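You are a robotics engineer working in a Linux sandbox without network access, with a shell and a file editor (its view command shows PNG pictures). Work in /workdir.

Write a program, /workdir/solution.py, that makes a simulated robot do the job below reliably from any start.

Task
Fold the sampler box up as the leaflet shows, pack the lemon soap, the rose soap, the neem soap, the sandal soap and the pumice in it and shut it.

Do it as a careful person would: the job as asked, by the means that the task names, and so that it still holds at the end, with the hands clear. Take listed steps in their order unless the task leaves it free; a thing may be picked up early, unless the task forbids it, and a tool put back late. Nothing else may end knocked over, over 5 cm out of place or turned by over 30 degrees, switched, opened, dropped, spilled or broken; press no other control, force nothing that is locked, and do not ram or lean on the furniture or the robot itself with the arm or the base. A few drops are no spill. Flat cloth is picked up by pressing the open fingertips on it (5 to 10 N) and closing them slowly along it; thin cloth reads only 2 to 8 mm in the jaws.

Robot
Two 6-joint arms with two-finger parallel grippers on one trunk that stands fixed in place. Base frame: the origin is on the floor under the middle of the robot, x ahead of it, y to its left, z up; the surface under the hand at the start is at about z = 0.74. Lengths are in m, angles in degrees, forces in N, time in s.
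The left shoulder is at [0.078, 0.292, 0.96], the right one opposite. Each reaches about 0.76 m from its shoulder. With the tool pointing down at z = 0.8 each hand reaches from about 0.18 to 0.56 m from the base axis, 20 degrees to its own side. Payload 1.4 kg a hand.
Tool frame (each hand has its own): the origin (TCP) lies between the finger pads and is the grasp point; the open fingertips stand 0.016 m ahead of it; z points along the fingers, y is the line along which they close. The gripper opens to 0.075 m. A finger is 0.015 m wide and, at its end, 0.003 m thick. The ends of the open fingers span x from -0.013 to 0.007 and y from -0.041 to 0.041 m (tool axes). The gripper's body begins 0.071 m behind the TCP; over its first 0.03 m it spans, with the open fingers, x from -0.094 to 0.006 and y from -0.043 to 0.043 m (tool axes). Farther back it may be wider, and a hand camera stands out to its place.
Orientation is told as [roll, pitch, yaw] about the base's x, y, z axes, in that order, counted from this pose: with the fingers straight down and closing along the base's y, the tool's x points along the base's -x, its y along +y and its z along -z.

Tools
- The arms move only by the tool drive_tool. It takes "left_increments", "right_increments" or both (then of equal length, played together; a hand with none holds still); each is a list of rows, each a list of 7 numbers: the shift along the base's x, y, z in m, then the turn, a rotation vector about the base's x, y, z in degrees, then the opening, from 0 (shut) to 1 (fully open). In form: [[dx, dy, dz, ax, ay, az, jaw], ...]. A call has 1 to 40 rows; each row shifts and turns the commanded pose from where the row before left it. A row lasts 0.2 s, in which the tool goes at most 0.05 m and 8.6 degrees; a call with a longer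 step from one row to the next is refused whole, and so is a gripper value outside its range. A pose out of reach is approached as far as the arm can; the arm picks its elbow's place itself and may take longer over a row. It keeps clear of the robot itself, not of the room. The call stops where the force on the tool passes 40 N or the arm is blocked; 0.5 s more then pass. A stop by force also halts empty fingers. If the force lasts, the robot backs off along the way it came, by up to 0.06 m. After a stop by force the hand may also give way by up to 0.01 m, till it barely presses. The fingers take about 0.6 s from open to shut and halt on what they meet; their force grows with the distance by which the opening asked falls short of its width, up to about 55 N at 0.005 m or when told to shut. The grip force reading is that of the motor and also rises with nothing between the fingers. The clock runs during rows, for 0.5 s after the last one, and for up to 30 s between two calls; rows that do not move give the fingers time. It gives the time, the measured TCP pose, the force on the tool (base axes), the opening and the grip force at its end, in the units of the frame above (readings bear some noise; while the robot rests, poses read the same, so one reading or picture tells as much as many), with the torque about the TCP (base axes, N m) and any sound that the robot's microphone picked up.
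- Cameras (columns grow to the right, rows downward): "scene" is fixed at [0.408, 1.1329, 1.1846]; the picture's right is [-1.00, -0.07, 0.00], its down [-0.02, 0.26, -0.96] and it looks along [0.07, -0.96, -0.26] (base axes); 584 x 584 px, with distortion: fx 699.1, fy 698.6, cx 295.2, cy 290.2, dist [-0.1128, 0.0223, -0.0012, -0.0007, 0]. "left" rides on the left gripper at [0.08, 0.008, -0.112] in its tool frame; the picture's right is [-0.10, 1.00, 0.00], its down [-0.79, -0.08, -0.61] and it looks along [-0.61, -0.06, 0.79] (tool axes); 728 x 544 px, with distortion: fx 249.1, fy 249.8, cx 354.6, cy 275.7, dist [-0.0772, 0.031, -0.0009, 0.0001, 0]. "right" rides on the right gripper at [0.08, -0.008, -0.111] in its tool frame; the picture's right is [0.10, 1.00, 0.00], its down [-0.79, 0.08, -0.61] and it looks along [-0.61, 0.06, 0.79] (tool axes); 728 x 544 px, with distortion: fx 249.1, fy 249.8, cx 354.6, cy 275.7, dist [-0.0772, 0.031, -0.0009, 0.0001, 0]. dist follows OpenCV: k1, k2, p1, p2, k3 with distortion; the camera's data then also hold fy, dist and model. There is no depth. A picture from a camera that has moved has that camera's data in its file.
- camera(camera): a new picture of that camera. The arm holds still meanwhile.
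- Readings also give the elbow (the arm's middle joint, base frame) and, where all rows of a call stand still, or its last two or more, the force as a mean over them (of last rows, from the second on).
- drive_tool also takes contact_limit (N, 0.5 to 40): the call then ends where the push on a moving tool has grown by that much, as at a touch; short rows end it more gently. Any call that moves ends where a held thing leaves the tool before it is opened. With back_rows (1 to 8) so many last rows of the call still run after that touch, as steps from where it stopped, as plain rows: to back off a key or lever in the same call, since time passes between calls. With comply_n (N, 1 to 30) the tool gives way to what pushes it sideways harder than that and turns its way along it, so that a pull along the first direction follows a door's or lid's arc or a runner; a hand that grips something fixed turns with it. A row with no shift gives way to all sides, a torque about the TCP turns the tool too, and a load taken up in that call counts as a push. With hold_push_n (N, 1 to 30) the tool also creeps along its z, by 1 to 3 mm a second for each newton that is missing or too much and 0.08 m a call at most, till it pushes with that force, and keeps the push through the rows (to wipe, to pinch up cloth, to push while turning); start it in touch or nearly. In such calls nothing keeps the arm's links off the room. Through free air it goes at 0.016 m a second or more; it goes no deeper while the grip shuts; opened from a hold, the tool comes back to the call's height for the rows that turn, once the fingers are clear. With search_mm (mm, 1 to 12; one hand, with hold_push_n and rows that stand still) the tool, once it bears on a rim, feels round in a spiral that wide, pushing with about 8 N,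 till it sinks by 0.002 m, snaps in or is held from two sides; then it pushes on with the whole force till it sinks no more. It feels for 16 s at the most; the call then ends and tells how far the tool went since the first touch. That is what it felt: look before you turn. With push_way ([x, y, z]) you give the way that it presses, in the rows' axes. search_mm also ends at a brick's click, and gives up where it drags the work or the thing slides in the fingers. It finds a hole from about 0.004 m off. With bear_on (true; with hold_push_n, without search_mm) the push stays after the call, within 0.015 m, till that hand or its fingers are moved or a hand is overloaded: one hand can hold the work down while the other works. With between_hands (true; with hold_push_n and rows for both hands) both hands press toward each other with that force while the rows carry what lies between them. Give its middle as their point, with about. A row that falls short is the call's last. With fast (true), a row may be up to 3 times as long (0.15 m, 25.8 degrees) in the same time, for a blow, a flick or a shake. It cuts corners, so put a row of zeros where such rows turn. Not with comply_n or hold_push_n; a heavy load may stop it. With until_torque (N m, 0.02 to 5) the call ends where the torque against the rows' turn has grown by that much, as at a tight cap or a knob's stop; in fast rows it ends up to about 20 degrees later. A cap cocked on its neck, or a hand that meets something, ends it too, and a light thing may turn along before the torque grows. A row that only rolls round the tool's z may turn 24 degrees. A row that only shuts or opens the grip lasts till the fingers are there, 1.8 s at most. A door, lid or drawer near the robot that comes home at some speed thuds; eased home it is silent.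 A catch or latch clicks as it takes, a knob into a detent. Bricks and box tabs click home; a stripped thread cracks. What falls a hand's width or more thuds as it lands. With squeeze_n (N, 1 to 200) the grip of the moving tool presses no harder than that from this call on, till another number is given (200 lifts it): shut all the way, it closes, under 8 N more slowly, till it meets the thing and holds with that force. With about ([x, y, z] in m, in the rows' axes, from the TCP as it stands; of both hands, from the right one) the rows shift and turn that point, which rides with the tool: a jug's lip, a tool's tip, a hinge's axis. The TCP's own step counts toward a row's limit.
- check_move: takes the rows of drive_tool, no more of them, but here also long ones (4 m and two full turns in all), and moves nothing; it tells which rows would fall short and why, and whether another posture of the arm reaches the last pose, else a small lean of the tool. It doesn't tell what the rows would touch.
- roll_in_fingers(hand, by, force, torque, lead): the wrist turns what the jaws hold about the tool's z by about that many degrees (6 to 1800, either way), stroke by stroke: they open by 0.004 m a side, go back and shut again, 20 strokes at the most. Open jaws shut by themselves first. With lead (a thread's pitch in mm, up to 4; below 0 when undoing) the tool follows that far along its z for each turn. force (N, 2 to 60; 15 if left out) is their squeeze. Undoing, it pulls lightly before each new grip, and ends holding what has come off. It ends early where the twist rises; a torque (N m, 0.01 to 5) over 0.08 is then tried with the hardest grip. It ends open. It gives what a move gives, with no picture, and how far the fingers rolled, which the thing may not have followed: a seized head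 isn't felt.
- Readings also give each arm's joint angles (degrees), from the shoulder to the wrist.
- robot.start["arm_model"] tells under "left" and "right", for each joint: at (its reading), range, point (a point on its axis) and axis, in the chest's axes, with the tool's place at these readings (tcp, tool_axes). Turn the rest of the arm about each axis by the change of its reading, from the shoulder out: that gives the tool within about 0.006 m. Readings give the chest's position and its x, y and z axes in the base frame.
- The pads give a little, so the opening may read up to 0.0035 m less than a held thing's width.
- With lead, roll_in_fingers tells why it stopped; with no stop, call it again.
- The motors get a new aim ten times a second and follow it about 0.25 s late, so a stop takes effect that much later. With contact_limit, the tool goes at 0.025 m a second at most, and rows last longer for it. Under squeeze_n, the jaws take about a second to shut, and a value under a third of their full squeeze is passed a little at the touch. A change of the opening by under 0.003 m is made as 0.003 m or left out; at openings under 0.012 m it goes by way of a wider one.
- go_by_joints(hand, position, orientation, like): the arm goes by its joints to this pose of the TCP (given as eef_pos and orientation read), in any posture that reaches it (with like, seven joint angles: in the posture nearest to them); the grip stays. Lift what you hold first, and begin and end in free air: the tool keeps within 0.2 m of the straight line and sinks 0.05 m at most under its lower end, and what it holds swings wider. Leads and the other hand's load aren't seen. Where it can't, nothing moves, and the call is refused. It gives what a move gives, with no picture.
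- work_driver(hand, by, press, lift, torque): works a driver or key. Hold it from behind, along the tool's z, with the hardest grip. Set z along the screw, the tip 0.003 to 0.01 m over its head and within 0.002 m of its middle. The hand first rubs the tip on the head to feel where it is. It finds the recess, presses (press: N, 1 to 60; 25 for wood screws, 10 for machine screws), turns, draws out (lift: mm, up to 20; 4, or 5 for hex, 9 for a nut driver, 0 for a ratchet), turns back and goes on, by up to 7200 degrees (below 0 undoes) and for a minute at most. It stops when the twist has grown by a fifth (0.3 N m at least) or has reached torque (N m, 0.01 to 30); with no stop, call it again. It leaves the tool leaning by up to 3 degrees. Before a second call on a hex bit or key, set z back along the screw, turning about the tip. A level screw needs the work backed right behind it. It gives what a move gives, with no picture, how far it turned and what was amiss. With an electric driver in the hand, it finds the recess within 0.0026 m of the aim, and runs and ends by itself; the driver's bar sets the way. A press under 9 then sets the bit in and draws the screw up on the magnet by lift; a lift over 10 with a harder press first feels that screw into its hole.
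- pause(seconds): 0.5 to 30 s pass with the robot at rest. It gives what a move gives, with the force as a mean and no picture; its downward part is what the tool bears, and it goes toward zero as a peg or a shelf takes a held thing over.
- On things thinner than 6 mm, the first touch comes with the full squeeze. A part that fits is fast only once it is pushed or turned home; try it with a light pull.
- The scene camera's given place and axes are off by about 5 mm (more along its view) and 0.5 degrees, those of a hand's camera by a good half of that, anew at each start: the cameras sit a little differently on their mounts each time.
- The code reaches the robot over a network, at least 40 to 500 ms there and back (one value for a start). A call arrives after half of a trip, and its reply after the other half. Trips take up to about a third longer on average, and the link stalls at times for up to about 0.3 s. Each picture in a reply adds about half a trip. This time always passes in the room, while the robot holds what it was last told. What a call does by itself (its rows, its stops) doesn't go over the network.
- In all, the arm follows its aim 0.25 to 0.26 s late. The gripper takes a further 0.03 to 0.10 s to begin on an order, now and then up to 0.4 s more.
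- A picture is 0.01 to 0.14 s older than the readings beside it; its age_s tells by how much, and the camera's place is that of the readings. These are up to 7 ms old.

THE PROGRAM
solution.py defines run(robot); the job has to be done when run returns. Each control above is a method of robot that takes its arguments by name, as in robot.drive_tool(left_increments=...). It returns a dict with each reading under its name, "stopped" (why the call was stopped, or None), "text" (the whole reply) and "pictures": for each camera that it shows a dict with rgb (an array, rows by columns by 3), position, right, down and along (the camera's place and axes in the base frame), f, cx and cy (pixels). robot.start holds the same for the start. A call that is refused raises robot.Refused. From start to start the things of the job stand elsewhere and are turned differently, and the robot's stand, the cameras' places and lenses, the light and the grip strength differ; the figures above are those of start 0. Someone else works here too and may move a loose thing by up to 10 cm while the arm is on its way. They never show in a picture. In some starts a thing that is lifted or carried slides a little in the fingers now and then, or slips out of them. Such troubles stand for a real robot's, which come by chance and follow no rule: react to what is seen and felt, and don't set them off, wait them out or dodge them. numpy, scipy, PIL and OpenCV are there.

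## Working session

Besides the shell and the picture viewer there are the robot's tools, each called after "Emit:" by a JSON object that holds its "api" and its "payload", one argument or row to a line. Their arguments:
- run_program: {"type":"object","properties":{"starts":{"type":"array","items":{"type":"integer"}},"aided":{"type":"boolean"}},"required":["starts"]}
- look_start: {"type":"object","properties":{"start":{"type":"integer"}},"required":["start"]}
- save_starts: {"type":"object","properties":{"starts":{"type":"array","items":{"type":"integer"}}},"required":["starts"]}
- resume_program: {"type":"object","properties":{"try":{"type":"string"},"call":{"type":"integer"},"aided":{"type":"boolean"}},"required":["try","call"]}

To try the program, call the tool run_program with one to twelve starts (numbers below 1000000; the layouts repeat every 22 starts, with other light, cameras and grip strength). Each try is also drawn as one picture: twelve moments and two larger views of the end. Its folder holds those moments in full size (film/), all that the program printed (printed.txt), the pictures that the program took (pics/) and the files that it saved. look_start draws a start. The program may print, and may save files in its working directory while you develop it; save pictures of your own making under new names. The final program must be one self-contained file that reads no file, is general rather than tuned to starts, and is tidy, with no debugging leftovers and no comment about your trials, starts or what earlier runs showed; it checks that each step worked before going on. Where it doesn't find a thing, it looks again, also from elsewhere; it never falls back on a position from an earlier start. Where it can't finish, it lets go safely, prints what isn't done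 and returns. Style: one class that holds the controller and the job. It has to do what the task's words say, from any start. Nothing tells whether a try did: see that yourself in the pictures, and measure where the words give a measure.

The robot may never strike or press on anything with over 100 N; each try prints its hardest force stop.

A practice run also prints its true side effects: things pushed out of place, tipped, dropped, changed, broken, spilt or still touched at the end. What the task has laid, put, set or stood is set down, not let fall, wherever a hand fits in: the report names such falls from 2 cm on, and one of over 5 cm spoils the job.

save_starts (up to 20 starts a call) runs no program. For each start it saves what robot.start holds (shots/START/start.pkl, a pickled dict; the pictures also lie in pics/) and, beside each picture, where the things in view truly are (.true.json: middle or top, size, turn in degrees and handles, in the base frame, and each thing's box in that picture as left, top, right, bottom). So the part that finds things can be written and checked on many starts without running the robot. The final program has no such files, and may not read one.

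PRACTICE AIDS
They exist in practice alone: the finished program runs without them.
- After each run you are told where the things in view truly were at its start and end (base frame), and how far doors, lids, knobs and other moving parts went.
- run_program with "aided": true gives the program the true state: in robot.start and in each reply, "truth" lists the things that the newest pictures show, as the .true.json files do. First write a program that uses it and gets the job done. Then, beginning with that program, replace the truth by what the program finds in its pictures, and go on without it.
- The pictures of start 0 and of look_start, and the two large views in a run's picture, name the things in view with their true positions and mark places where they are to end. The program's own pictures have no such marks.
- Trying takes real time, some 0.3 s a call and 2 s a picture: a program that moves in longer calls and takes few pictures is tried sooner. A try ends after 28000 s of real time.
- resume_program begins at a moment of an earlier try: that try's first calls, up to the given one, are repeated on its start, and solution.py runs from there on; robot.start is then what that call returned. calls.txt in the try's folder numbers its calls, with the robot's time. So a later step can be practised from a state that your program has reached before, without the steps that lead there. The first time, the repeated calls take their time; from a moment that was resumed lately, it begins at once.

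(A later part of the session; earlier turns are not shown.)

```bash
cd /workdir && cat prog/f_tray.py && cat prog/g_lid.py
```

```text
    # ------------------------------------------------------------ the tray

    def hold_down(self, s, u, v, lean=30):
        """Presses the card to the table with a shut hand. Gives its goal as a function of the side force to bear."""
        way = Way(vec(max(u, self.near_edge + 12 - self.origin[0]), s * v, 2), sideways(s, lean), 0, vec(4, 0, 16))
        self.park(-s)
        self.approach(s, shifted(way, z=80))
        self.move({s: [shifted(way, z=18), shifted(way, z=2)]})
        spot = self.aim(s, way)

        def brace(force=0, down=20):
            return self.pushing(s, spot, (0, force, -down), way.point)

        self.move({s: [brace(-2 * s)]}, step=5)
        self.doubt(1.5, 1)
        return brace

    def unhold(self, s, brace):
        goal = brace(down=0)
        self.move({s: [goal]}, step=6)
        self.move({s: [goal._replace(p=goal.p - 95 * goal.R[:, 2])]})
        self.doubt(4, 3)

    def raise_side(self, s):
        """Pries a side wall up by its edge, folds it far over and lets it spring back to upright."""
        def at(v, z, lean=0, inward=0, up=0):
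            return Way(vec(45, s * v, z), upright(s * lean), 0, vec(-2, -s * 2.5, 16), (0, -s * inward, up))

        def edge(a, lean, inward=0, up=0, below=0, r=49):
            c, n = cs(a)
            return at(81.5 + r * c + 1.5 * n, 1.5 + r * n - 1.5 * c - below, lean, inward, up)

        def face(a, force=0):
            return edge(a, 20, force * cs(a)[1], force * cs(a)[0], r=38)

        def by_pad(way):
            return Way(way.place - 75 * EX, upright(s * 4), 75, vec(-2, s * 37.5, 16), way.push)

        self.place_blank()
        brace, start = self.hold_down(-s, -30, 28, 35), self.angle('side', s)
        self.approach(s, by_pad(at(140, 35)) if start < 7 else at(141, 35 + 49 * cs(start)[1]))
        self.expect(('side', s), 90, 32)
        for end in SIDES:
            self.expect(('ear', s, end), -15, 14)
        if start < 7:
            self.move({s: [by_pad(at(136, 20)), by_pad(at(136, 5))]})
            self.move({s: [by_pad(at(*row)) for row in ((134, -1), (130.5, -1, 0, 2, -7), (130.5, -1, 0, 13, -7))],
                       -s: [brace(), brace(), brace(9 * s)]}, step=3)
            self.move({s: [by_pad(edge(a, 0, 13)) for a in (4, 12, 20, 26, 32)]}, step=1.3)
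            away = [by_pad(way) for way in (edge(30, 0, 2), at(130, 20), at(139, 18), at(141, 35))]
            self.move({s: away + [at(141, 35, 10)], -s: [brace()]}, step=8)
        self.move({s: [at(138, 1.5 + 30 * cs(max(0, start - 8))[1], 10)]}, step=10)
        if start < 40:
            self.move({s: [edge(max(7, start), 10, 3, 0, 5)], -s: [brace()]}, step=4)
            path = [edge(a, 10, 8, 1, 5) for a in (10, 20, 30, 40) if a > start]
            self.move({s: path, -s: [brace(6 * s)]}, step=2.5)
            if s * (path[-1].place - self.tip(s, path[-1].point))[1] > 14:
                self.expect(('side', s), 5, 8)
                raise RuntimeError('the finger slid off the edge')
        over = [(50, 10, 6, 0, 5), (60, 10, 5, 0, 6), (75, 10, 4, 0, 8), (85, 15, 4, 0, 11)]
        over = [edge(*row) for row in over if row[0] > start - 12] + [face(a, 4) for a in (100, 112, 124, 136)]
        self.move({s: over, -s: [brace(3 * s)]}, step=6)
        self.move({s: [face(a, 8) for a in (144, 152, 161)]}, step=3)
        self.pause(8)
        self.move({s: [face(a) for a in (140, 120, 100, 80, 60)] + [at(115, 75, 10)]}, step=15)
        self.unhold(-s, brace)
        self.inspect(s)

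    def fold_ear(self, s, end):
        """Sweeps an ear round with one finger, then folds it far over between the fingers and lets it spring back."""
        def sweep(a):
            c, n = cs(a)
            along, outward = vec(end * c, -s * n, 0), vec(end * n, s * c, 0)
            low = np.clip((75 - a) / 45, 0, 1) * (end > 0)
            R, jaw = upright(s * 25 * low), np.clip(1.8 * a - 80, 0, min(58, 132 - 0.7 * a))
            finger = finger_points(jaw, [-s]) @ R.T
            height = 33 - 19 * low - finger[0, 2]
            touch = foremost(finger[finger[:, 2] + height < 50], -outward)
            place = vec(end * 61, s * 81.5, 0) + (38 + 7 * low) * along + 1.5 * outward - touch
            return Way(vec(*place[:2], height), R, jaw, TIP, -np.clip(1 + a / 55, 0, 2.5) * outward)

        def fork(deep, jaw, force=0):
            return Way(vec(end * (front - deep), s * (82 - jaw / 2), 33), upright(), jaw, TIP, (-end * force, 0, 0))

        front = 78 if end < 0 else 66
        self.place_blank()
        brace, start = self.hold_down(-s, *((140, 60) if end < 0 else (-95, 45))), self.angle('ear', s, end)
        path = [sweep(a) for a in range(-60, 121, 15) if a > min(start, 95) - 30]
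        self.approach(s, shifted(path[0], 0, s * 10, 72 - path[0].place[2]))
        self.expect(('ear', s, end), 90, 45)
        self.expect(('side', s), 90, 5)
        self.move({s: [shifted(path[0])]})
        self.move({s: path}, step=7)
        self.move({s: [fork(26, 33.6, 3), fork(30, 28.7, 3)]}, step=5)
        deep = front - end * self.tip(s, TIP)[0]
        self.move({s: [fork(30, 4 + 0.53 * np.clip(deep, 20, 42), 3)]}, step=5)
        self.pause(6)
        self.move({s: [fork(28, 28), fork(20, 38), fork(14, 50)]}, step=12)
        self.rise(s, 45)
        self.unhold(-s, brace)
        self.inspect(s)

    def grip_side(self, s, stage, u, pitch):
        """Takes the box by a side wall to its place for a stage. Gives the hand's way for tipping it forward."""
        way = Way(vec(u, s * 81.5, 23), upright(0, pitch), 34)
        self.park(-s)
        self.approach(s, shifted(way, z=62))
        self.move({s: [way]})
        self.pinch(s, way)
        self.state[:2], self.state[5] = (self.stage_x(stage, self.work_y), self.work_y), 0
        self.doubt(2, 1)
        self.reframe()
        self.move({s: [way._replace(jaw=0)]}, step=12, swing=4)
        return lambda a, down: on((FRONT_EDGE - Ry(-a) @ FRONT_EDGE, Ry(-a)), way)._replace(jaw=0, push=-down * EZ)

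    def pinch(self, s, way):
        self.move({s: [way._replace(jaw=0)]}, squeeze_n=200)
        if not 1.2 < self.width(s) < 6:
            raise RuntimeError('the fingers missed the card')

    def unpinch(self, s, jaw=32):
        """Opens the fingers where they are and draws them back."""
        goal = Goal(*self.read_pose(s), jaw)
        self.move({s: [goal, goal, goal._replace(p=goal.p - 55 * goal.R[:, 2])]}, squeeze_n=200)

    def crease_front(self):
        """Tips the tray over the front crease, so that the front wall comes back with it and stands off the table."""
        s = -self.far
        tipping = self.grip_side(s, 'front', 0, 17)
        self.expect('front', 24, 12)
        self.move({s: [tipping(a, 5) for a in range(5, 46, 5)]}, step=8)
        self.pause(4)
        self.move({s: [tipping(a, 3) for a in range(40, -1, -5)] + [tipping(0, 10)]}, step=8)
        self.unpinch(s)
        self.doubt(8, 3, 1.5)
        self.inspect(-s)

    def roll_front(self, s):
        """Raises the front wall and rolls its top and the inner wall over the ears, till both are between the fingers."""
        def outside(a, b, c, r):
            ways = [vec(-cs(t)[0], 0, cs(t)[1]) for t in (a, a + b, a + b + c, a + b + c - 90)]
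            return vec(-64.5, s * 42, 1.5) + vec(49.1, 6.6, r, 1.5) @ ways, -ways[3]

        def finger(place, jaw=0, push=None, pitch=0):
            return Way(place, sideways(s, 23, pitch), abs(jaw), vec(3, s * jaw / 2, 16), push)

        def lifting(a, force=2.5):
            place, inward = outside(a, 0, 0, 45.8)
            place = np.maximum(place - (4.7, 0, 13), (-999, -999, 2))
            return finger(place, 0, force * inward, -np.clip((a - 30) / 2, 0, 10))

        def backing(a):
            place, inward = outside(a, 0, 0, -22)
            return finger(place, -66, 2.5 * inward, -28)

        def rolling(b, c, pitch, jaw=None, force=4, a=90):
            place, inward = outside(a, max(b, min(top, 40)), c, 33)
            place = place - 2.5 * EX * (b + c < 85)
            return finger(place, (place[0] + 67.5) / cs(pitch)[0] if jaw is None else jaw, force * inward, pitch)

        front, top, curled = min(self.angle('front'), 55), self.angle('top'), self.angle('top') + self.angle('inner') > 80
        angles = front - 7, *np.linspace(front, 60, 4), 70, 80
        if curled:
            path = [backing(a) for a in (front - 15, *angles, 88)]
        else:
            path = [lifting(a) if top < 15 else rolling(0, 5, -20, 0, 2, a) for a in angles] + [rolling(0, 0, -20, 0, 3)]
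        self.approach(s, shifted(path[0], -4, 0, 110 - path[0].place[2]))
        for fold, angle, sigma in (('front', 55, 20), ('top', 45, 20), ('inner', 35, 28)):
            self.expect(fold, angle, sigma)
        self.move({s: [shifted(path[0])]})
        self.move({s: path[1:]}, step=6)
        if not curled:
            rows = (15, 5, -24, 0), (28, 9, -28, 30), (40, 12, -28, 62), (55, 17, -28, 62), (65, 20, -28), (80, 25, -22)
            self.move({s: [rolling(*row) for row in rows]}, step=4, swing=4)
        self.move({s: [rolling(85, 40, -12, None, 5), rolling(85, 55, 0, None, 0)]}, step=4, swing=4)

    def lock_front(self):
        """One hand pinches the inner wall to the front wall, and the other presses it down till its tabs click home."""
        def jaws(u, z, jaw, down=0):
            return Way(vec(u, s * 42, z), sideways(s, 23), jaw, vec(3, 0, 16), (0, 0, -down))

        s = self.far
        top = Way(vec(-60, -s * 58, 53), upright(-s * 29, 5), 0, vec(-2, -s * 2.5, 16))
        tipping = self.grip_side(-s, 'front', 11, 12)
        self.move({-s: [tipping(0, 15)]}, step=8)
        self.doubt(2, 1)
        self.roll_front(s)
        self.move({s: [jaws(-54, 20, 31), jaws(-54, 11, 31)]}, step=6)
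        self.clicks = 0
        for squeeze in (15, 30, 200):
            self.move({s: [jaws(-58, 11, 0)]}, squeeze_n=squeeze)
        if not 6.5 < self.width(s) < 12.5:
            raise RuntimeError('the inner wall has not come down')
        self.move({s: [jaws(-60, 10, 0, 8)]}, step=2)
        for fold, angle, sigma in (('front', 90, 1), ('top', 72, 4), ('inner', 108, 4)):
            self.expect(fold, angle, sigma)
        self.unpinch(-s)
        self.doubt(2, 1)
        self.approach(-s, backed(top, 60))
        self.move({-s: [backed(top, 20), shifted(top, z=6)]}, step=15)
        for force, jaw, squeeze in ((10, 0, 200), (18, 0, 8), (18, 12.5, 200), (27, 0, 8), (27, 12.5, 200), (10, 0, 15)):
            if self.clicks < 2:
                self.move({-s: [top._replace(push=-force * EZ)]}, step=2)
                self.move({s: [jaws(-60, 10, jaw, 5)]}, squeeze_n=squeeze)
        self.locked = self.clicks > 0
        for fold, home in (('front', 90), ('top', 81), ('inner', 99)):
            self.expect(fold, *((home, 1.5) if self.locked else (60, 18)))
        for fold in [fold for fold in FOLDS if self.locked and fold[0] in ('side', 'ear')]:
            self.expect(fold, 90, 1.5)
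        self.move({-s: [top, backed(top, 80)], s: [jaws(-60, 10, 0)]}, squeeze_n=200)
        self.move({s: [jaws(-60, 10, 30), jaws(-60, 10, 30), jaws(-60, 90, 30)]})
        self.doubt(5, 2)
        self.inspect(s)
    # ------------------------------------------------------------ the lid

    def lid(self):
        """The lid's crease and axes, in the box's axes, as they are estimated."""
        k = FOLDS.index('lid')
        R, origin = [a[k] for a in panel_frames(self.state)]
        return self.axes.T @ (origin + R @ PANELS[k].crease - self.origin), self.axes.T @ R

    def expect_lid(self, back, lid, sigma, tipped=0):
        """The tray and the lid have been put this way."""
        self.state[:3] = self.origin + self.axes @ (FRONT_EDGE - Ry(-tipped) @ FRONT_EDGE)
        self.doubt(4, 2, 1.5)
        self.state[2], self.state[4] = (FRONT_EDGE - Ry(-tipped) @ FRONT_EDGE)[2], -tipped
        self.expect('back', back, sigma)
        self.expect('lid', lid, sigma)

    def take_lid(self, s):
        """Tips the tray so that this hand can pinch the lid, and stands the lid upright."""
        back, lid = self.angle('back'), self.angle('lid')
        by_flap = self.angle('wing', s) > 15
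        tipped = np.clip(90 - back - lid, 0, 45) if by_flap or back + lid < 45 else 0
        tipping = self.grip_side(-s, 'lid', 0, 17)
        self.move({-s: [tipping(a, 3) for a in np.linspace(0, tipped, 5)]})
        self.expect_lid(back, lid, 3, tipped)

        def grip(frame, jaw=0, out=0, **more):
            if by_flap:
                return flap_grip(s, frame, self.angle('flap'), jaw, out)
            return wing_grip(s, frame, 0, jaw, out - 32, 52, 55, **more)

        self.approach(s, grip(self.lid(), 60, 85, upright_by=20, under=10))
        self.move({s: [grip(self.lid(), 60, upright_by=20, under=10)]})
        back, lid, tipped = self.angle('back'), self.angle('lid'), -self.state[4]
        self.expect('back', 50, 20)
        self.expect('lid', 20, 10)
        if back < 20:
            self.move({s: [grip(lid_frame(back + 10, lid, tipped), 25, upright_by=10)]})
        self.pinch(s, grip(lid_frame(max(back, 20), lid, tipped)))
        self.move({s: [grip(lid_frame(b, lid, tipped)) for b in np.linspace(max(back, 20), 48, 4)]}, step=12)
        self.unpinch(-s)
        self.travel(-s, Way(vec(-20, -s * 200, 150), sideways(-s, 45, -10), 45))
        self.move({s: [grip(lid_frame(48 + 42 * t, lid, tipped * (1 - t))) for t in np.linspace(0, 1, 6)]})
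        self.move({s: [grip(lid_frame(90, a)) for a in np.linspace(lid, 32, 4)]})
        self.pause(3)
        self.move({s: [grip(lid_frame(80, 32)), grip(lid_frame(62, 28))]}, step=15)
        self.expect_lid(59, 30, 3)

    def fold_wing(self, s):
        """Turns a wing in between the fingers, then presses it flat to the lid and lets it spring back to upright."""
        start = self.angle('wing', s)
        if start < 45:
            self.approach(s, wing_grip(s, self.lid(), start, 45, 60))
            frame = self.lid()
            self.expect(('wing', s), 60, 25)
            self.move({s: [wing_grip(s, frame, start, 45)]})
            self.pinch(s, wing_grip(s, frame, start))
            self.move({s: [wing_grip(s, frame, a) for a in np.linspace(start, 105, 9)]})
            self.pause(3)
            self.move({s: [wing_grip(s, frame, 85), wing_grip(s, frame, 62)]}, swing=4)
            self.move({s: [wing_grip(s, frame, *row) for row in ((62, 30), (62, 30), (62, 30, 45), (30, 30, 70))]})
            self.expect_lid(self.angle('back'), self.angle('lid'), 3)

        def finger(v, n, jaw, force=(0, 0)):
            R = Ry(90) @ sideways(s, 60)
            return on(frame, Way(vec(62, s * v, n), R, jaw, vec(-5, np.sign(R[2, 1]) * jaw / 2, 16),
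                                 vec(0, s * force[0], force[1])))

        def face(a, jaw=55, force=0, over=0):
            c, n = cs(a)
            return finger(77 + 28 * c + 1.5 * n, 28 * n + (over - 1.5) * c, jaw, (-force * n, force * c))

        frame = self.lid()
        self.approach(s, finger(135, 22, 55))
        frame = self.lid()
        self.expect(('wing', s), 101, 20)
        self.move({s: [finger(99, 22, 55)]})
        self.move({s: [face(62, 55, 2, 6), face(75, 55, 2, 8), face(90, 55, 2), face(105, 55, 3), face(120, 50, 3),
                       finger(55, 22, 42, (-3, 0)), finger(46, 20, 36, (-2, 0))]}, step=6)
        self.move({s: [finger(46, 14, 22), finger(46, 4, 0)]}, step=4, squeeze_n=200)
        self.pause(4)
        pressed = 4 < self.width(s) < 11
        self.move({s: [finger(48, 14, 19), finger(50, 20, 35), face(125, 45)]}, step=4)
        self.move({s: [face(a, 50) for a in (115, 105, 95, 85)]}, step=3)
        self.move({s: [finger(100, 28, 55), finger(140, 28, 55)]})
        self.expect(('wing', s), *((101, 3) if pressed else (60, 20)))
        self.expect_lid(self.angle('back'), self.angle('lid'), 3)
        self.look(s)

    def hand_over(self, s):
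        """This hand takes the lid by its flap, and the other lets go."""
        self.approach(s, flap_grip(s, self.lid(), 0, 40, 65))
        frame = self.lid()
        self.move({s: [flap_grip(s, frame, 0, 40)]})
        self.pinch(s, flap_grip(s, frame))
        self.move({-s: [wing_grip(-s, frame, 0, jaw, out, 52, 55) for jaw, out in ((30, -32), (30, -32), (30, 55))]})
        self.expect_lid(self.angle('back'), self.angle('lid'), 3)

    def fold_flap(self, s):
        """Turns the flap in between the fingers while the other hand backs the lid, and lets the lid lean back."""
        def frame(t):
            return lid_frame(back + (38 - back) * t, lid + (22 - lid) * t)

        def backing(t, force=0, up=34, v=55, off=1.5):
            R = Ry(90) @ sideways(-s, 57)
            return on(frame(t), Way(vec(up, -s * v, -off), R, 55, vec(-5, -np.sign(R[2, 1]) * 27.5, 16), force * EZ))

        back, lid, start = self.angle('back'), self.angle('lid'), self.angle('flap')
        self.travel(-s, backing(0, 0, 45, 135, 8))
        self.move({-s: [backing(0, 0, 40, 110, 8), backing(0, off=8)]})
        self.expect('flap', 57, 20)
        steps = np.linspace(0, 1, 9)[1:]
        self.move({s: [flap_grip(s, frame(t), start + (104 - start) * t) for t in steps],
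                   -s: [backing(t, 1.2) for t in steps]})
        self.pause(3)
        self.move({s: [flap_grip(s, frame(1), 85), flap_grip(s, frame(1), 64)], -s: [backing(1)]}, swing=4)
        self.move({s: [flap_grip(s, frame(1), 64, 30, out) for out in (0, 0, 60)]})
        self.move({-s: [backing(1, off=8), backing(1, 0, 55, 135, 8)]})
        self.expect_lid(38, 20, 6)

    def fold_lid(self):
        """Stands the back wall up, then folds the wings and the flap in; one hand holds the lid all the while."""
        near, far = -self.far, self.far
        if self.wing_in(near):
            self.take_lid(near)
        else:
            self.take_lid(far)
            self.repeat(lambda: self.wing_in(near), lambda: self.fold_wing(near))
            self.hand_over(near)
        self.repeat(lambda: self.wing_in(far), lambda: self.fold_wing(far))
        self.fold_flap(near)
        for s in SIDES:
            self.expect(('wing', s), 100, 7)
        self.inspect(far)

    def lid_down(self, least):
        return self.sure('back') and self.folded('lid', least - self.angle('back'))

    def shut_lid(self):
        """One hand brings the lid over by its flap and steers that inside; the other holds the lid, then the box."""
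        s, tips = self.far, finger_points(0, length=0)

        def pushing(R, place, normal, force, off):
            lead = foremost(tips @ R.T, normal) * (1, 0, 1)
            return Way(place - (1.5 + off) * normal - lead, R, 0, TIP, force * normal)

        def on_flap(back, lid, flap, force=0, off=0):
            crease, L = lid_frame(back, lid)
            F, r = L @ Ry(-flap), np.interp(back + lid, (60, 110), (27, 17))
            return pushing(sideways(s, 45, -12), crease + L @ (119.2, s * 12, 0) + r * F[:, 0], F[:, 2], force, off)

        def on_lid(back, lid, force=0, off=0):
            crease, L = lid_frame(back, lid)
            return pushing(sideways(-s, 58, -3), crease + L @ (92, -s * 50, 0), L[:, 2], force, off)

        def fork(lid, flap, inward=0, down=0, up=0, front=None):
            crease, L = lid_frame(89, lid)
            rear = crease + L @ (78, 0, -1.5)
            front = crease + L @ (119.2 * EX + Ry(-flap) @ (27, 0, -1.5)) if front is None else vec(front, 0, 55)
            span = rear - front
            R = sideways(s, 45, -math.degrees(math.atan2(span[2], span[0])))
            return Way((front + rear) / 2 + (0, s * 25, up), R, min(75, np.linalg.norm(span)), vec(4, 0, 16),
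                       (inward, 0, -down))

        def stop(u, z=38, force=0):
            return Way(vec(u, s * 15, z), sideways(-s, 42, 18), 0, TIP, (-force, 0, 0))

        def angles():
            return vec(self.angle('back'), self.angle('lid'), self.angle('flap'))

        self.park(-s)
        self.approach(s, shifted(on_flap(*angles(), off=12), 0, s * 100, 20))
        end = np.maximum(angles() + (0, 0, 8), (74, 42, 0))
        self.move({s: [on_flap(*angles(), off=10)]})
        self.move({s: [on_flap(*row, min(1, 0.35 * i)) for i, row in enumerate(np.linspace(angles(), end, 9))]}, step=12)
        self.expect_lid(*end[:2], 10)
        self.expect('flap', end[2], 4)
        self.approach(-s, shifted(on_lid(*end[:2], off=12), 20, -s * 100, 0))
        back, lid, flap = angles()
        if back + lid < 100:
            raise RuntimeError('the lid has slipped from the finger')
        self.move({-s: [on_lid(back, lid, off=12), on_lid(back, lid, 0.3)]}, step=20)
        self.move({-s: [on_lid(back + 3, lid + 4, 1)], s: [on_flap(back, lid, flap, off=14)]}, step=5)
        self.servo({-s: [on_lid(*row, 1.2) for row in np.linspace((back + 3, lid + 4), (89, 61), 4)]}, step=8)
        self.expect_lid(88, 60, 10)
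        self.expect('flap', end[2] - 8, 4)
        self.approach(s, fork(63, 56, up=35))
        if angles()[:2].sum() < 135:
            raise RuntimeError('the lid has slipped from the finger')
        self.move({s: [fork(63, 56, up=8)]})
        self.move({s: [fork(63, 56, -0.5, 1)]}, step=4)
        self.move({-s: [on_lid(89, 61, off=12), stop(100, 85), stop(88)]})
        self.move({-s: [stop(72, force=0.5)]}, step=6)
        self.expect('lid', 88, 18)
        self.expect('back', 88, 10)
        self.expect('flap', 85, 15)
        self.servo({s: [fork(63, 68, 0.2, 1), fork(64, 80, 1, 1), fork(64, 92, 2, 1), fork(65, 105, 3.2, 1)],
                    -s: [stop(71, force=force) for force in (0.8, 1.4, 2.3, 3.3)]}, step=4)
        self.move({s: [fork(69, 105, 3.2, 1.5), fork(73, 103, 3.2, 1.5), fork(78, 0, 3.2, 3, front=-54)],
                   -s: [stop(71, force=3.3)]}, step=3)
        self.move({s: [fork(80, 0, 1.5, 3.5, front=-58), fork(82, 0, 0, 3.5, front=-63)],
                   -s: [stop(71, force=1.5)]}, step=1.5)
        self.move({s: [fork(86, 0, 0, 3, front=-69), fork(90, 0, 0, 4, front=-73)]}, step=3)
        self.pause(4)
        self.move({-s: [stop(74), stop(90)]}, step=5)
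        self.move({s: [fork(90, 0, front=-74), fork(90, 0, up=15, front=-74)]}, step=3)
        self.rise(s, 70)
        self.rise(-s, 90)
        self.doubt(5, 3)
        self.inspect(s)
```

```bash
cd /workdir && cat prog/a_geo.py && cat dev/harness.py dev/x2.py dev/x6.py; cat dev/s.sh dev/l.sh; cat /tmp/m3.py
```

```text
"""Folds the sampler box as the leaflet shows, packs the four soaps and the pumice in it and shuts it.

Lengths are in mm, angles in degrees, forces in N; z counts from the table. A side s is +1 (left) or -1 (right),
for the hands as for the box. The box's axes start in the middle of its base: u toward the lid, v to the left.
"""
import math
from collections import namedtuple
from contextlib import suppress
from types import SimpleNamespace

import cv2
import numpy as np
from scipy.linalg import block_diag
from scipy.optimize import minimize, nnls
from scipy.spatial.transform import Rotation

TABLE = np.array([0, 0, 740.0])
SIDES = (1, -1)
HAND = {1: 'left', -1: 'right'}
EX, EY, EZ = np.eye(3)
DOWN = np.diag([-1.0, 1.0, -1.0])


# ---------------------------------------------------------------- turns and solids

def cs(a):
    return math.cos(math.radians(a)), math.sin(math.radians(a))


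def Rx(a):
    c, s = cs(a)
    return np.array([[1, 0, 0], [0, c, -s], [0, s, c]])


def Ry(a):
    c, s = cs(a)
    return np.array([[c, 0, s], [0, 1, 0], [-s, 0, c]])


def Rz(a):
    c, s = cs(a)
    return np.array([[c, -s, 0], [s, c, 0], [0, 0, 1]])


def turn(vector):
    return cv2.Rodrigues(np.radians(np.asarray(vector, float)))[0]


def turn_of(R):
    return Rotation.from_matrix(R).as_rotvec(degrees=True)


def wrap(a, period=360):
    return (a + period / 2) % period - period / 2


def unit(v):
    return v / (np.linalg.norm(v, axis=-1, keepdims=True) + 1e-12)


def vec(*a):
    return np.array(a, float)


def cuboid(xs, ys, zs):
    return np.array([[x, y, z] for x in xs for y in ys for z in zs], float)


def rod(a, b, radius):
    u = unit(np.cross(np.subtract(b, a), [0.3, 0.5, 0.81]))
    v = unit(np.cross(np.subtract(b, a), u))
    return np.array([end + radius * (cs(t)[0] * u + cs(t)[1] * v) for end in (a, b) for t in range(0, 360, 45)])


def gap(A, B):
    """Distance between the convex hulls of two sets of points."""
    middle = A.mean(0)
    M = np.zeros((5, len(A) + len(B)))
    M[:3] = np.vstack([A - middle, middle - B]).T
    M[3, :len(A)] = M[4, len(A):] = 1e5
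    return np.linalg.norm(M[:3] @ nnls(M, vec(0, 0, 0, 1e5, 1e5), maxiter=2000)[0])


def clearance(solids, others, enough):
    """Least distance between two lists of convex solids, or 'enough' where it is more."""
    if not solids or not others:
        return enough
    (lo, hi), (lo2, hi2) = [[np.array([f(p, 0) for p in ps]) for f in (np.min, np.max)] for ps in (solids, others)]
    apart = np.linalg.norm(np.maximum(0, np.maximum(lo[:, None] - hi2, lo2 - hi[:, None])), axis=2)
    for k in np.argsort(apart, axis=None):
        i, j = divmod(k, len(others))
        if apart[i, j] >= enough or enough < 0.5:
            break
        enough = min(enough, gap(solids[i], others[j]))
    return enough


# ---------------------------------------------------------------- the arms

JOINT_LOW, JOINT_HIGH = vec(-148, -88, 2, -88, 2, -118), vec(173, 118, 175, 88, 178, 118)
JOINT_STIFFNESS = vec(320, 380, 300, 20, 15, 10) * 1000
FLANGE_TO_TCP = vec(44, 0, 166.3)
TIP = vec(0, 0, 16)
PAD = vec(-2, 0, 16)
FINGER = [(16, -8, 4, 2.5), (-8, -28, 5, 6.5), (-28, -46, 6, 15), (-40, -58, 6, 20), (-56, -94, 6, 24)]
GRIPPER = [cuboid((-96, 8), (-43, 43), (-62, -92)), rod((-44, 0, -92), (-44, 0, -195), 31),
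           cuboid((-15, 75), (-10, 10), (-112, -124)), cuboid((72, 102), (-18, 18), (-103, -133))]
WRIST_MOTOR = rod((-100, 0, 0), (30, 0, 0), 32)
WRIST_LINK = cuboid((-35, 35), (-35, 35), (-30, 60))
FOREARM = cuboid((-88, -32), (-30, 30), (30, 245))
BEAM = cuboid((-200, 155), (-500, 500), (32, 113))


def chain(s, q):
    """The place and the axes of each of an arm's six joints."""
    base, R1 = vec(60, 300 * s, 220), Rz(-s * q[0])
    shoulder, R2 = base + 20 * R1[:, 0], R1 @ Ry(q[1])
    elbow, R3 = shoulder + 264 * R2[:, 2], R2 @ Ry(q[2])
    wrist, R4 = elbow + R3 @ vec(-60, 0, 245), R3 @ Ry(q[3])
    flange, R5 = wrist + 74 * R4[:, 2], R4 @ Rx(s * (90 - q[4]))
    return np.array([base, shoulder, elbow, wrist, flange, flange]), [R1, R2, R3, R4, R5, R5 @ Rz(-s * q[5])]


def forward(s, q):
    places, axes = chain(s, q)
    return places[5] + axes[5] @ FLANGE_TO_TCP, axes[5]


def inverse(s, p, R):
    """The joint angles for a pose, and how many degrees they keep from their limits (below 0: out of reach)."""
    w = p - R @ FLANGE_TO_TCP - vec(60, 300 * s, 220)
    heading = math.degrees(math.atan2(w[1], w[0]))
    M = Rz(-heading) @ R
    sway = -math.degrees(math.asin(max(-1, min(1, M[1, 2]))))
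    pitch = math.degrees(math.atan2(M[0, 2], M[2, 2])) % 360
    N = (Ry(pitch) @ Rx(sway)).T @ M
    roll = math.degrees(math.atan2(N[1, 0], N[0, 0]))
    out, up = math.hypot(w[0], w[1]) - 20 - 74 * cs(pitch)[1], w[2] - 74 * cs(pitch)[0]
    upper, lower = 264, math.hypot(60, 245)
    k = (out * out + up * up - upper * upper - lower * lower) / (2 * upper * lower)
    bend = math.acos(max(-1, min(1, k)))
    q2 = math.degrees(math.atan2(out, up) - math.atan2(lower * math.sin(bend), upper + lower * math.cos(bend)))
    q3 = math.degrees(bend + math.atan2(60, 245))
    q = vec(-s * heading, q2, q3, pitch - q2 - q3, 90 - s * sway, -s * roll)
    stretch = math.degrees(bend) - 15 if k < 1 else -15 - 300 * (k - 1)
    return q, min((q - JOINT_LOW).min(), (JOINT_HIGH - q).min(), stretch)


def jacobian(s, q, point):
    """The shift of a point of the tool, per radian of each joint, and each joint's axis."""
    places, (R1, _, _, R4, _, R6) = chain(s, q)
    axes = np.array([-s * EZ, R1[:, 1], R1[:, 1], R1[:, 1], -s * R4[:, 0], -s * R6[:, 2]])
    return np.cross(axes, places[5] + R6 @ (FLANGE_TO_TCP + point) - places), axes


def error_modes(s, q):
    """How the tool's true pose may differ from its reading: joint offsets, the arm's and the tool's mounting."""
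    p, R = forward(s, q)
    shifts, axes = jacobian(s, q, np.zeros(3))
    joints = np.c_[np.radians(shifts), axes] * vec(1.5, 1.5, 1.5, 4, 4, 4)[:, None]
    lean = np.c_[np.radians(np.cross([EX, EY], p - vec(60, 300 * s, 180))), [EX, EY]] * 0.7
    return np.vstack([joints, lean, 8 * np.eye(3, 6), block_diag(R.T, 0.4 * R.T)]).T


def finger_solids(jaw):
    solids = []
    for s in SIDES:
        for pair in zip(FINGER, FINGER[1:]):
            solids.append(np.array([[x, s * (jaw / 2 + y), z] for z, a, b, t in pair for x in (a, b) for y in (0, t)]))
        solids.append(cuboid((-94, 6), (s * jaw / 2, s * (jaw / 2 + 24)), (-56, -72)))
    return solids


def finger_points(jaw, sides=SIDES, length=72):
    """Points along the edges of the fingers, from their tips."""
    zs = np.arange(16, 16 - length - 1, -2.0)
    table = np.array(FINGER[::-1])
    a, b, t = [np.interp(zs, table[:, 0], column) for column in table.T[1:]]
    return np.vstack([np.c_[x, s * (jaw / 2 + y), zs - 16] for s in sides for x in (a, b) for y in (0 * t, t)])


def foremost(points, direction):
    """The point that leads in a direction, evened out where several do."""
    along = points @ direction
    weight = np.exp((along - along.max()) / 0.8)
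    return weight @ points / weight.sum()


def lowest_tip(R):
    """The point of the shut fingertips that meets a level top first."""
    return TIP + foremost(finger_points(0, length=0), -R[2])


def arm_solids(s, q, p, R, jaw):
    """The gripper at pose p, R and the links of its arm."""
    places, axes = chain(s, q)
    links = [places[4] + WRIST_MOTOR @ axes[3].T, places[3] + WRIST_LINK @ axes[3].T, places[2] + FOREARM @ axes[2].T]
    return [p + part @ R.T for part in finger_solids(jaw) + GRIPPER] + links


def upright(lean=0, pitch=0, yaw=0):
    """Fingers down, closing along v; the hand leans to the left by lean and toward the lid by pitch."""
    return Ry(pitch) @ Rx(-lean) @ Rz(yaw) @ DOWN


def sideways(s, lean, pitch=0):
    """Fingers down, closing along u, camera outward; the hand leans out to its own side."""
    return upright(s * lean, pitch, -90 * s)


# ---------------------------------------------------------------- the box

def mirrored(half):
    return half + [(u, -v) for u, v in half[::-1]]


def cut_blank():
    """Each panel: its parent, a point of its crease, the way from there into the panel, its flat outline."""
    panels = {
        'base': (None, (0, 0), (0, 0), mirrored([(-64.5, 81.5), (64.5, 81.5)])),
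        'front': ('base', (-64.5, 0), (-1, 0), mirrored([(-113.6, 83), (-64.5, 83)])),
        'top': ('front', (-113.6, 0), (-1, 0), mirrored([(-120.2, 79.3), (-113.6, 79.3)])),
        'inner': ('top', (-120.2, 0), (-1, 0),
                  mirrored([(-166, 28), (-169, 29), (-169, 62), (-166, 63), (-166, 76.5), (-120.2, 79.3)])),
        'back': ('base', (64.5, 0), (1, 0), mirrored([(64.5, 82), (113.7, 82)])),
        'lid': ('back', (113.7, 0), (1, 0), mirrored([(113.7, 77), (232.9, 77)])),
        'flap': ('lid', (232.9, 0), (1, 0), mirrored([(232.9, 71.5), (273, 60)]))}
    side = [(-61, 81.5), (-61, 130.5), (61, 130.5), (61, 81.5)]
    ears = {-1: [(-119.5, 85.5), (-119.5, 119), (-100, 129), (-61, 129), (-61, 85.5)],
            1: [(61, 85.5), (61, 128), (97.5, 128), (117, 118), (117, 85.5)]}
    wing = [(119, 77), (122, 87), (129, 96), (139, 104), (151, 111), (164, 117.3), (210, 117.3), (225, 77)]
    for s in SIDES:
        panels['side', s] = ('base', (0, s * 81.5), (0, s), [(u, s * v) for u, v in side[::s]])
        for end, ear in ears.items():
            panels['ear', s, end] = (('side', s), (end * 61, 0), (end, 0), [(u, s * v) for u, v in ear[::s]])
        panels['wing', s] = ('lid', (0, s * 77), (0, s), [(u, s * v) for u, v in wing[::s]])
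    keys = list(panels)
    return keys, [SimpleNamespace(parent=keys.index(parent or 'base'), crease=vec(*at, 1.5),
                                  axis=vec(way[1], -way[0], 0), outline=np.array(outline, float))
                  for parent, at, way, outline in panels.values()]


def carried_by():
    """Tells for panel i and crease k whether folding k moves i."""
    moves = np.eye(len(PANELS), dtype=bool)
    for i, panel in enumerate(PANELS):
        moves[i] |= moves[panel.parent]
    return moves


def edge_samples():
    """Points along the panels' edges, halfway through the card; cut tells a cut edge from a crease."""
    rows = []
    for i, panel in enumerate(PANELS):
        creases = [p for k, p in enumerate(PANELS) if k and (k == i or p.parent == i)]
        for a, b in zip(panel.outline, np.roll(panel.outline, -1, 0)):
            length, along = np.linalg.norm(b - a), unit(b - a)
            cut = not any(abs(np.cross(p.axis, vec(*a, 1.5) - p.crease)[2]) + abs(np.cross(p.axis, vec(*along, 0))[2])
                          < 0.01 for p in creases)
            if length > 8:
                for d in np.linspace(2.5, length - 2.5, int(length / 5) + 1):
                    rows.append([i, cut, length, *(a + d * along), 1.5, *along, 0, -along[1], along[0], 0])
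    rows = np.array(rows)
    return SimpleNamespace(panel=rows[:, 0].astype(int), cut=rows[:, 1] > 0, length=rows[:, 2],
                           point=rows[:, 3:6], along=rows[:, 6:9], out=rows[:, 9:12])


def bounding_planes():
    """Each panel as twelve planes: a point p lies inside where normal . p <= offset for all of them."""
    planes = []
    for panel in PANELS:
        hull = cv2.convexHull(panel.outline.astype(np.float32))[:, 0].astype(float)
        along = unit(np.roll(hull, -1, 0) - hull)
        rows = [[t[1], -t[0], 0, t[1] * p[0] - t[0] * p[1]] for p, t in zip(hull, along)] + [[0, 0, 1, 3]]
        planes.append(rows + [[0, 0, -1, 0]] * (12 - len(rows)))
    planes = np.array(planes)
    return planes[..., :3], planes[..., 3]


FOLDS, PANELS = cut_blank()
CARRIED = carried_by()
EDGES = edge_samples()
NORMALS, OFFSETS = bounding_planes()
SLABS = [np.array([[u, v, z] for u, v in panel.outline for z in (0, 3)]) for panel in PANELS]


def panel_frames(state):
    """Axes and origins that take each flat panel to its place. state: x, y, z, roll, pitch, heading, the folds."""
    axes, origins = [Rz(state[5]) @ Ry(state[4]) @ Rx(state[3])], [state[:3]]
    for panel, angle in zip(PANELS[1:], state[6:]):
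        R = axes[panel.parent] @ turn(panel.axis * angle)
        origins.append(origins[panel.parent] + (axes[panel.parent] - R) @ panel.crease)
        axes.append(R)
    return np.array(axes), np.array(origins)


def box_solids(state):
    return [origin + slab @ R.T for slab, R, origin in zip(SLABS, *panel_frames(state))]


def first_hit(frames, eye, points):
    """How far toward each point (1: at the point) a ray from the eye first meets the card; inf where it doesn't."""
    axes, origins = frames
    normals = NORMALS @ axes.transpose(0, 2, 1)
    room = (OFFSETS - (normals @ (eye - origins)[:, :, None])[..., 0]).astype(np.float32)
    rate = normals.astype(np.float32) @ (points - eye).T.astype(np.float32) + np.float32(1e-9)
    t = room[:, :, None] / rate
    enter, leave = np.where(rate < 0, t, 0).max(1), np.where(rate > 0, t, np.inf).min(1)
    return np.where(enter < leave, enter, np.inf).min(0)


def lid_frame(back, lid, tipped=0):
    """The lid's crease and axes in the box's axes, with the tray tipped over its front edge."""
    edge = vec(-66, 0, 1.5)
    crease = vec(64.5, 0, 1.5) + 49.2 * Ry(-back)[:, 0]
    return edge + Ry(-tipped) @ (crease - edge), Ry(-tipped - back - lid)




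# ================================================================ development harness
import pickle, time, sys, glob, traceback, os
AB = ['', 'F', 'T', 'I', 'B', 'L', 'P', 'sl', 'fl', 'bl', 'wl', 'sr', 'fr', 'br', 'wr']
TN = {'front wall': 'front', 'wall top': 'top', 'inner wall': 'inner', 'back wall': 'back', 'lid': 'lid', 'lid flap': 'flap'}
for _s in SIDES: TN.update({f'{HAND[_s]} side': ('side', _s), f'{HAND[_s]} front ear': ('ear', _s, -1), f'{HAND[_s]} back ear': ('ear', _s, 1), f'{HAND[_s]} lid wing': ('wing', _s)})
class Stop(BaseException): pass
import types; sys.modules['sol'] = types.ModuleType('sol'); sys.modules['sol'].Goal = Goal; sys.modules['sol'].Way = Way; Goal.__module__ = Way.__module__ = 'sol'
class Dev(BoxFolder):
    def __init__(self, robot):
        super().__init__(robot); self.n = 0; self.T = {}; self.tb = None; self.ts = {}; self.np = 0; self.fresh = set(); self.note(robot.start)
        if RESUME and robot.start.get("clock", 0) > 5:
            self.__dict__.update(pickle.load(open(glob.glob(f'/workdir/runs/{RESUME[0]}*')[0] + f'/ck/{RESUME[1]}.pkl', 'rb'))); self.np = self.j = 0
        self.out = open('log.txt', 'w', buffering=1); os.makedirs('ck', exist_ok=True); os.makedirs('lk', exist_ok=True)
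    def say(self, *a): print(f"#{self.n} t{self.reading.get('clock', 0):.0f}", *a, file=self.out)
    def note(self, r):
        self.fresh = set()
        for t in r.get('truth') or []:
            n = t['name'].replace('sampler box ', '')
            if n in TN: self.T[AB[FOLDS.index(TN[n])]] = t['now']; self.fresh.add(AB[FOLDS.index(TN[n])])
            elif n == 'sampler box': self.tb = t
            elif n in SOAPS: self.ts[n] = t
    def truth(self, est=False):
        s = ''
        if self.tb:
            c = np.array(self.tb['centre'][:2]) * 1000; h = wrap(self.tb['yaw'] + 90)
            s = f"[{c[0]:.0f},{c[1]:.0f},{h:.0f}" + (f" t{self.tb['tilt']}" if self.tb.get('tilt') else '') + (f" e{self.state[0] - c[0]:+.0f},{self.state[1] - c[1]:+.0f},{wrap(self.state[5] - h):+.1f}" if est else '') + ']'
        for k, a in enumerate(AB):
            if not a: continue
            t, e, sg = self.T.get(a, 0), self.state[5 + k], math.sqrt(self.spread[5 + k, 5 + k])
            if getattr(self, 'locked', 0) and a not in 'B L P wl wr'.split(): continue
            if est and (abs(t) > 1.5 or abs(e) > 1.5): s += f" {a}{t:.0f}{'' if a in self.fresh else '~'}" + (f"({e:.0f}{'?' * (sg > 4.01)})" if abs(e - t) > 3 or sg > 4.01 else '')
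            elif abs(t) > 1.5 and a in self.fresh: s += f" {a}{t:.0f}"
        return s
    def where(self):
        f = sys._getframe(2); w = []
        while f:
            if f.f_code.co_name not in ('call', 'move', 'run', 'achieve', 'logged', 'placed', 'experiment', 'travel', 'rise', 'work', '<lambda>', '<listcomp>', '<module>', 'look', 'picture', 'pause') and f.f_code.co_filename == run.__code__.co_filename: w.append(f'{f.f_code.co_name}:{f.f_lineno - f.f_code.co_firstlineno}')
            f = f.f_back
        return '<'.join(w[:2])
    def call(self, tool, **a):
        r = super().call(tool, **a); self.n += 1; self.note(r)
        extra = ' | '.join(l for l in r['text'].split('\n') if l and not l.startswith(('left_', 'right_', 'chest', 'clock', 'left joints', 'right joints', 'truth')))
        if tool == 'camera': self.np += 1; self.pic = r['pictures'][a['camera']]
        else:
            hs = [s for s in SIDES if HAND[s] + '_increments' in a]; F = lambda v: ','.join('%.0f' % x for x in v)
            self.say(self.where(), *[f"{HAND[s][0]}@{F(self.tip(s))} w{self.width(s):.1f} F{F(self.axes.T @ r[HAND[s] + '_wrist_force'])}" for s in hs], self.truth(), '!' + extra[:260] if extra or r['stopped'] else '')
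        return r
    def picture(self, s):
        snap = pickle.dumps({k: v for k, v in self.__dict__.items() if k in ('state', 'spread', 'visited', 'mounts', 'origin', 'axes', 'soaps', 'held', 'T', 'tb', 'ts', 'goal')})
        v = super().picture(s); self.lastview = v
        pickle.dump(dict(s=s, snap=snap, read={k: x for k, x in self.reading.items() if k not in ('pictures', 'truth')}, pic={k: x for k, x in self.pic.items() if k != 'rgb'}, T=self.T, tb=self.tb, ts=self.ts, where=self.where(), png=cv2.imencode('.png', np.asarray(self.pic['rgb'])[..., ::-1])[1]), open(f'lk/{self.n:04d}.pkl', 'wb'))
        return v
    def look(self, s):
        t0 = time.process_time(); v = super().look(s); w = self.lastview.fit
        self.say(self.where(), 'LOOK', HAND.get(s, 'scene'), 'ok' if v else 'LOST', f'{w.hits.sum():.0f}/{w.shown.sum():.0f} s{w.surprise:.0f} {time.process_time() - t0:.1f}s', self.truth(True)); return v
    def achieve(self, what, done, act, tries=4):
        self.k = getattr(self, 'k', 0); self.j = getattr(self, 'j', 0) + 1
        if self.j <= self.k: return
        if what.startswith(getattr(experiment, 'stop', '@')): raise Stop
        def logged():
            self.check(); self.say('=====', what, self.truth(True))
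            try: act()
            except Exception as e: self.say('TROUBLE', repr(e)); self.troubles = getattr(self, 'troubles', 0) + 1; raise
        super().achieve(what, done, logged, min(tries, getattr(experiment, 'tries', 99)) if tries == 4 else tries); self.k = self.j
    def spot(self, s, name):
        o = super().spot(s, name); t = self.ts.get(name); w = self.lastview.fit
        self.say(self.where(), 'SPOT', name, f'box {w.hits.sum():.0f}/{w.shown.sum():.0f}', o and f'm{o.match:.2f} {o.place[:2].round()} {o.yaw:.0f} h{o.size[2]:.0f}', t and f"true {np.round(np.array(t['centre']) * 1000 - TABLE)} {wrap(t['yaw'], 180):.0f}", self.packed.get(name, ''), self.truth(True)); return o
    def map_table(self, views):
        super().map_table(views); self.say('MAP', f'near {self.near_edge:.0f} left {self.left_edge:.0f} y {self.work_y}', [self.stage_x(k, self.work_y) for k in ('walls', 'front', 'lid')], self.in_the_way(self.work_y), len(self.soaps))
    def check(self):
        pickle.dump({k: ({a: b for a, b in v.items() if a != 'pictures'} if k == 'reading' else v) for k, v in self.__dict__.items() if k not in ('robot', 'out', 'pic', 'lastview', 'j', 'recent') and not callable(v)}, open(f'ck/{self.n}.pkl', 'wb'))
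def run(robot):
    D = Dev(robot)
    try: experiment(D)
    except Stop: pass
    except Exception: D.say('EXC', traceback.format_exc()); print(traceback.format_exc()[-300:])
    D.check(); D.say('END', D.truth(True))
def experiment(D):
    D.work()
experiment.tries = 2
def spy(D, names):
    real = D.move
    def move(paths, **k):
        real(paths, **k)
        if D.where().split(':')[0] in names or D.where().startswith('servo:5'):
            D.call('camera', camera='scene'); D.say('      truth', D.truth())
    D.move = move
def experiment(D):
    spy(D, ('shut_lid', 'press_lid')); D.work()
experiment.tries = 1
#!/bin/sh
# s.sh RUN [start] : step summary of a run
for d in /workdir/runs/$1_start${2:-*}; do echo "== $d"; grep -E '=====|TROUBLE|MAP|LOST|END|EXC|leant|heard|stopped' $d/log.txt | sed 's/np.float64//g; s/stops so far[^|]*//' | cut -c1-${W:-170}; done
#!/bin/sh
# l.sh RUN START FROM TO : log lines by call number
awk -v a=$3 -v b=$4 '{n=substr($1,2)+0; if (n>=a && n<=b) print}' /workdir/runs/$1_start$2/log.txt | sed 's/np.float64//g; s/stops so far[^|]*//; s/<place_blank:[0-9]*//; s/<raise_side:[0-9]*//;s/<fold_ear:[0-9]*//; s/<fold_lid:[0-9]*//; s/ t[0-9]* / /' | grep -v "${X:-@@@}" | cut -c1-${W:-170}
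exec(open('/workdir/dev/off.py').read())
ims=[]
for k in map(int,sys.argv[1:]):
    st=pickle.load(open(f'/workdir/shots/{k}/start.pkl','rb')); F=Fake({**st,'text':''}); F.camera=lambda camera:{'pictures':st['pictures'],'text':''}; B=BoxFolder(F); B.find_box()
    V=[B.look(s) for s in (1,-1,0)]; t0=time.time(); B.map_table([B.aimed(v) for v in V if v]); y=B.work_y; area=B.off_work_area(y); W=B.in_the_way(y); txt=''
    im=np.dstack([(B.clutter>0)*(B.on_table()>0)*120+40]*3).astype(np.uint8); im[area==0]+=np.uint8([0,50,50]); im[footprint([B.origin+BLANK@B.axes.T])]//=np.uint8([3,2,1])
    for n in B.soaps: im[footprint([soap_corners(B.soaps[n])])]=(255,0,0) if n not in W else (0,0,255)
    for n in W:
        soap=B.soaps[n]; g=max(B.grips(n), key=lambda grip: grip.ease - 0.05 * grip.pitch + 0.01 * grip.s * soap.place[1]); sp=B.free_spot(n,g.s,area)[0]; txt+=f' {n[:3]} e{g.ease:.0f} s{g.s} p{g.pitch}'
        cv2.line(im,tuple(cells(soap.place)[::-1].tolist()),tuple(cells(sp)[::-1].tolist()),(0,255,0),1); soap.place=sp+(0,0,9); soap.yaw=90*g.by_ends; im[footprint([soap_corners(soap)])]=(0,255,0)
    print(k,f'near {B.near_edge:.0f} left {B.left_edge:.0f} y {y}',[round(B.stage_x(s,y)) for s in('walls','front','lid')],f'cost {B.trouble_at(y):.0f}',txt,'| left over',B.in_the_way(y),'| hard',[n[:3] for n in B.soaps if max(B.grips(n)).ease<0],f'{time.time()-t0:.0f}s')
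    im=np.ascontiguousarray(im[::-1,::-1]); cv2.putText(im,str(k),(5,215),0,0.55,(0,255,255),2); ims.append(im)
sheet(ims,6)
```

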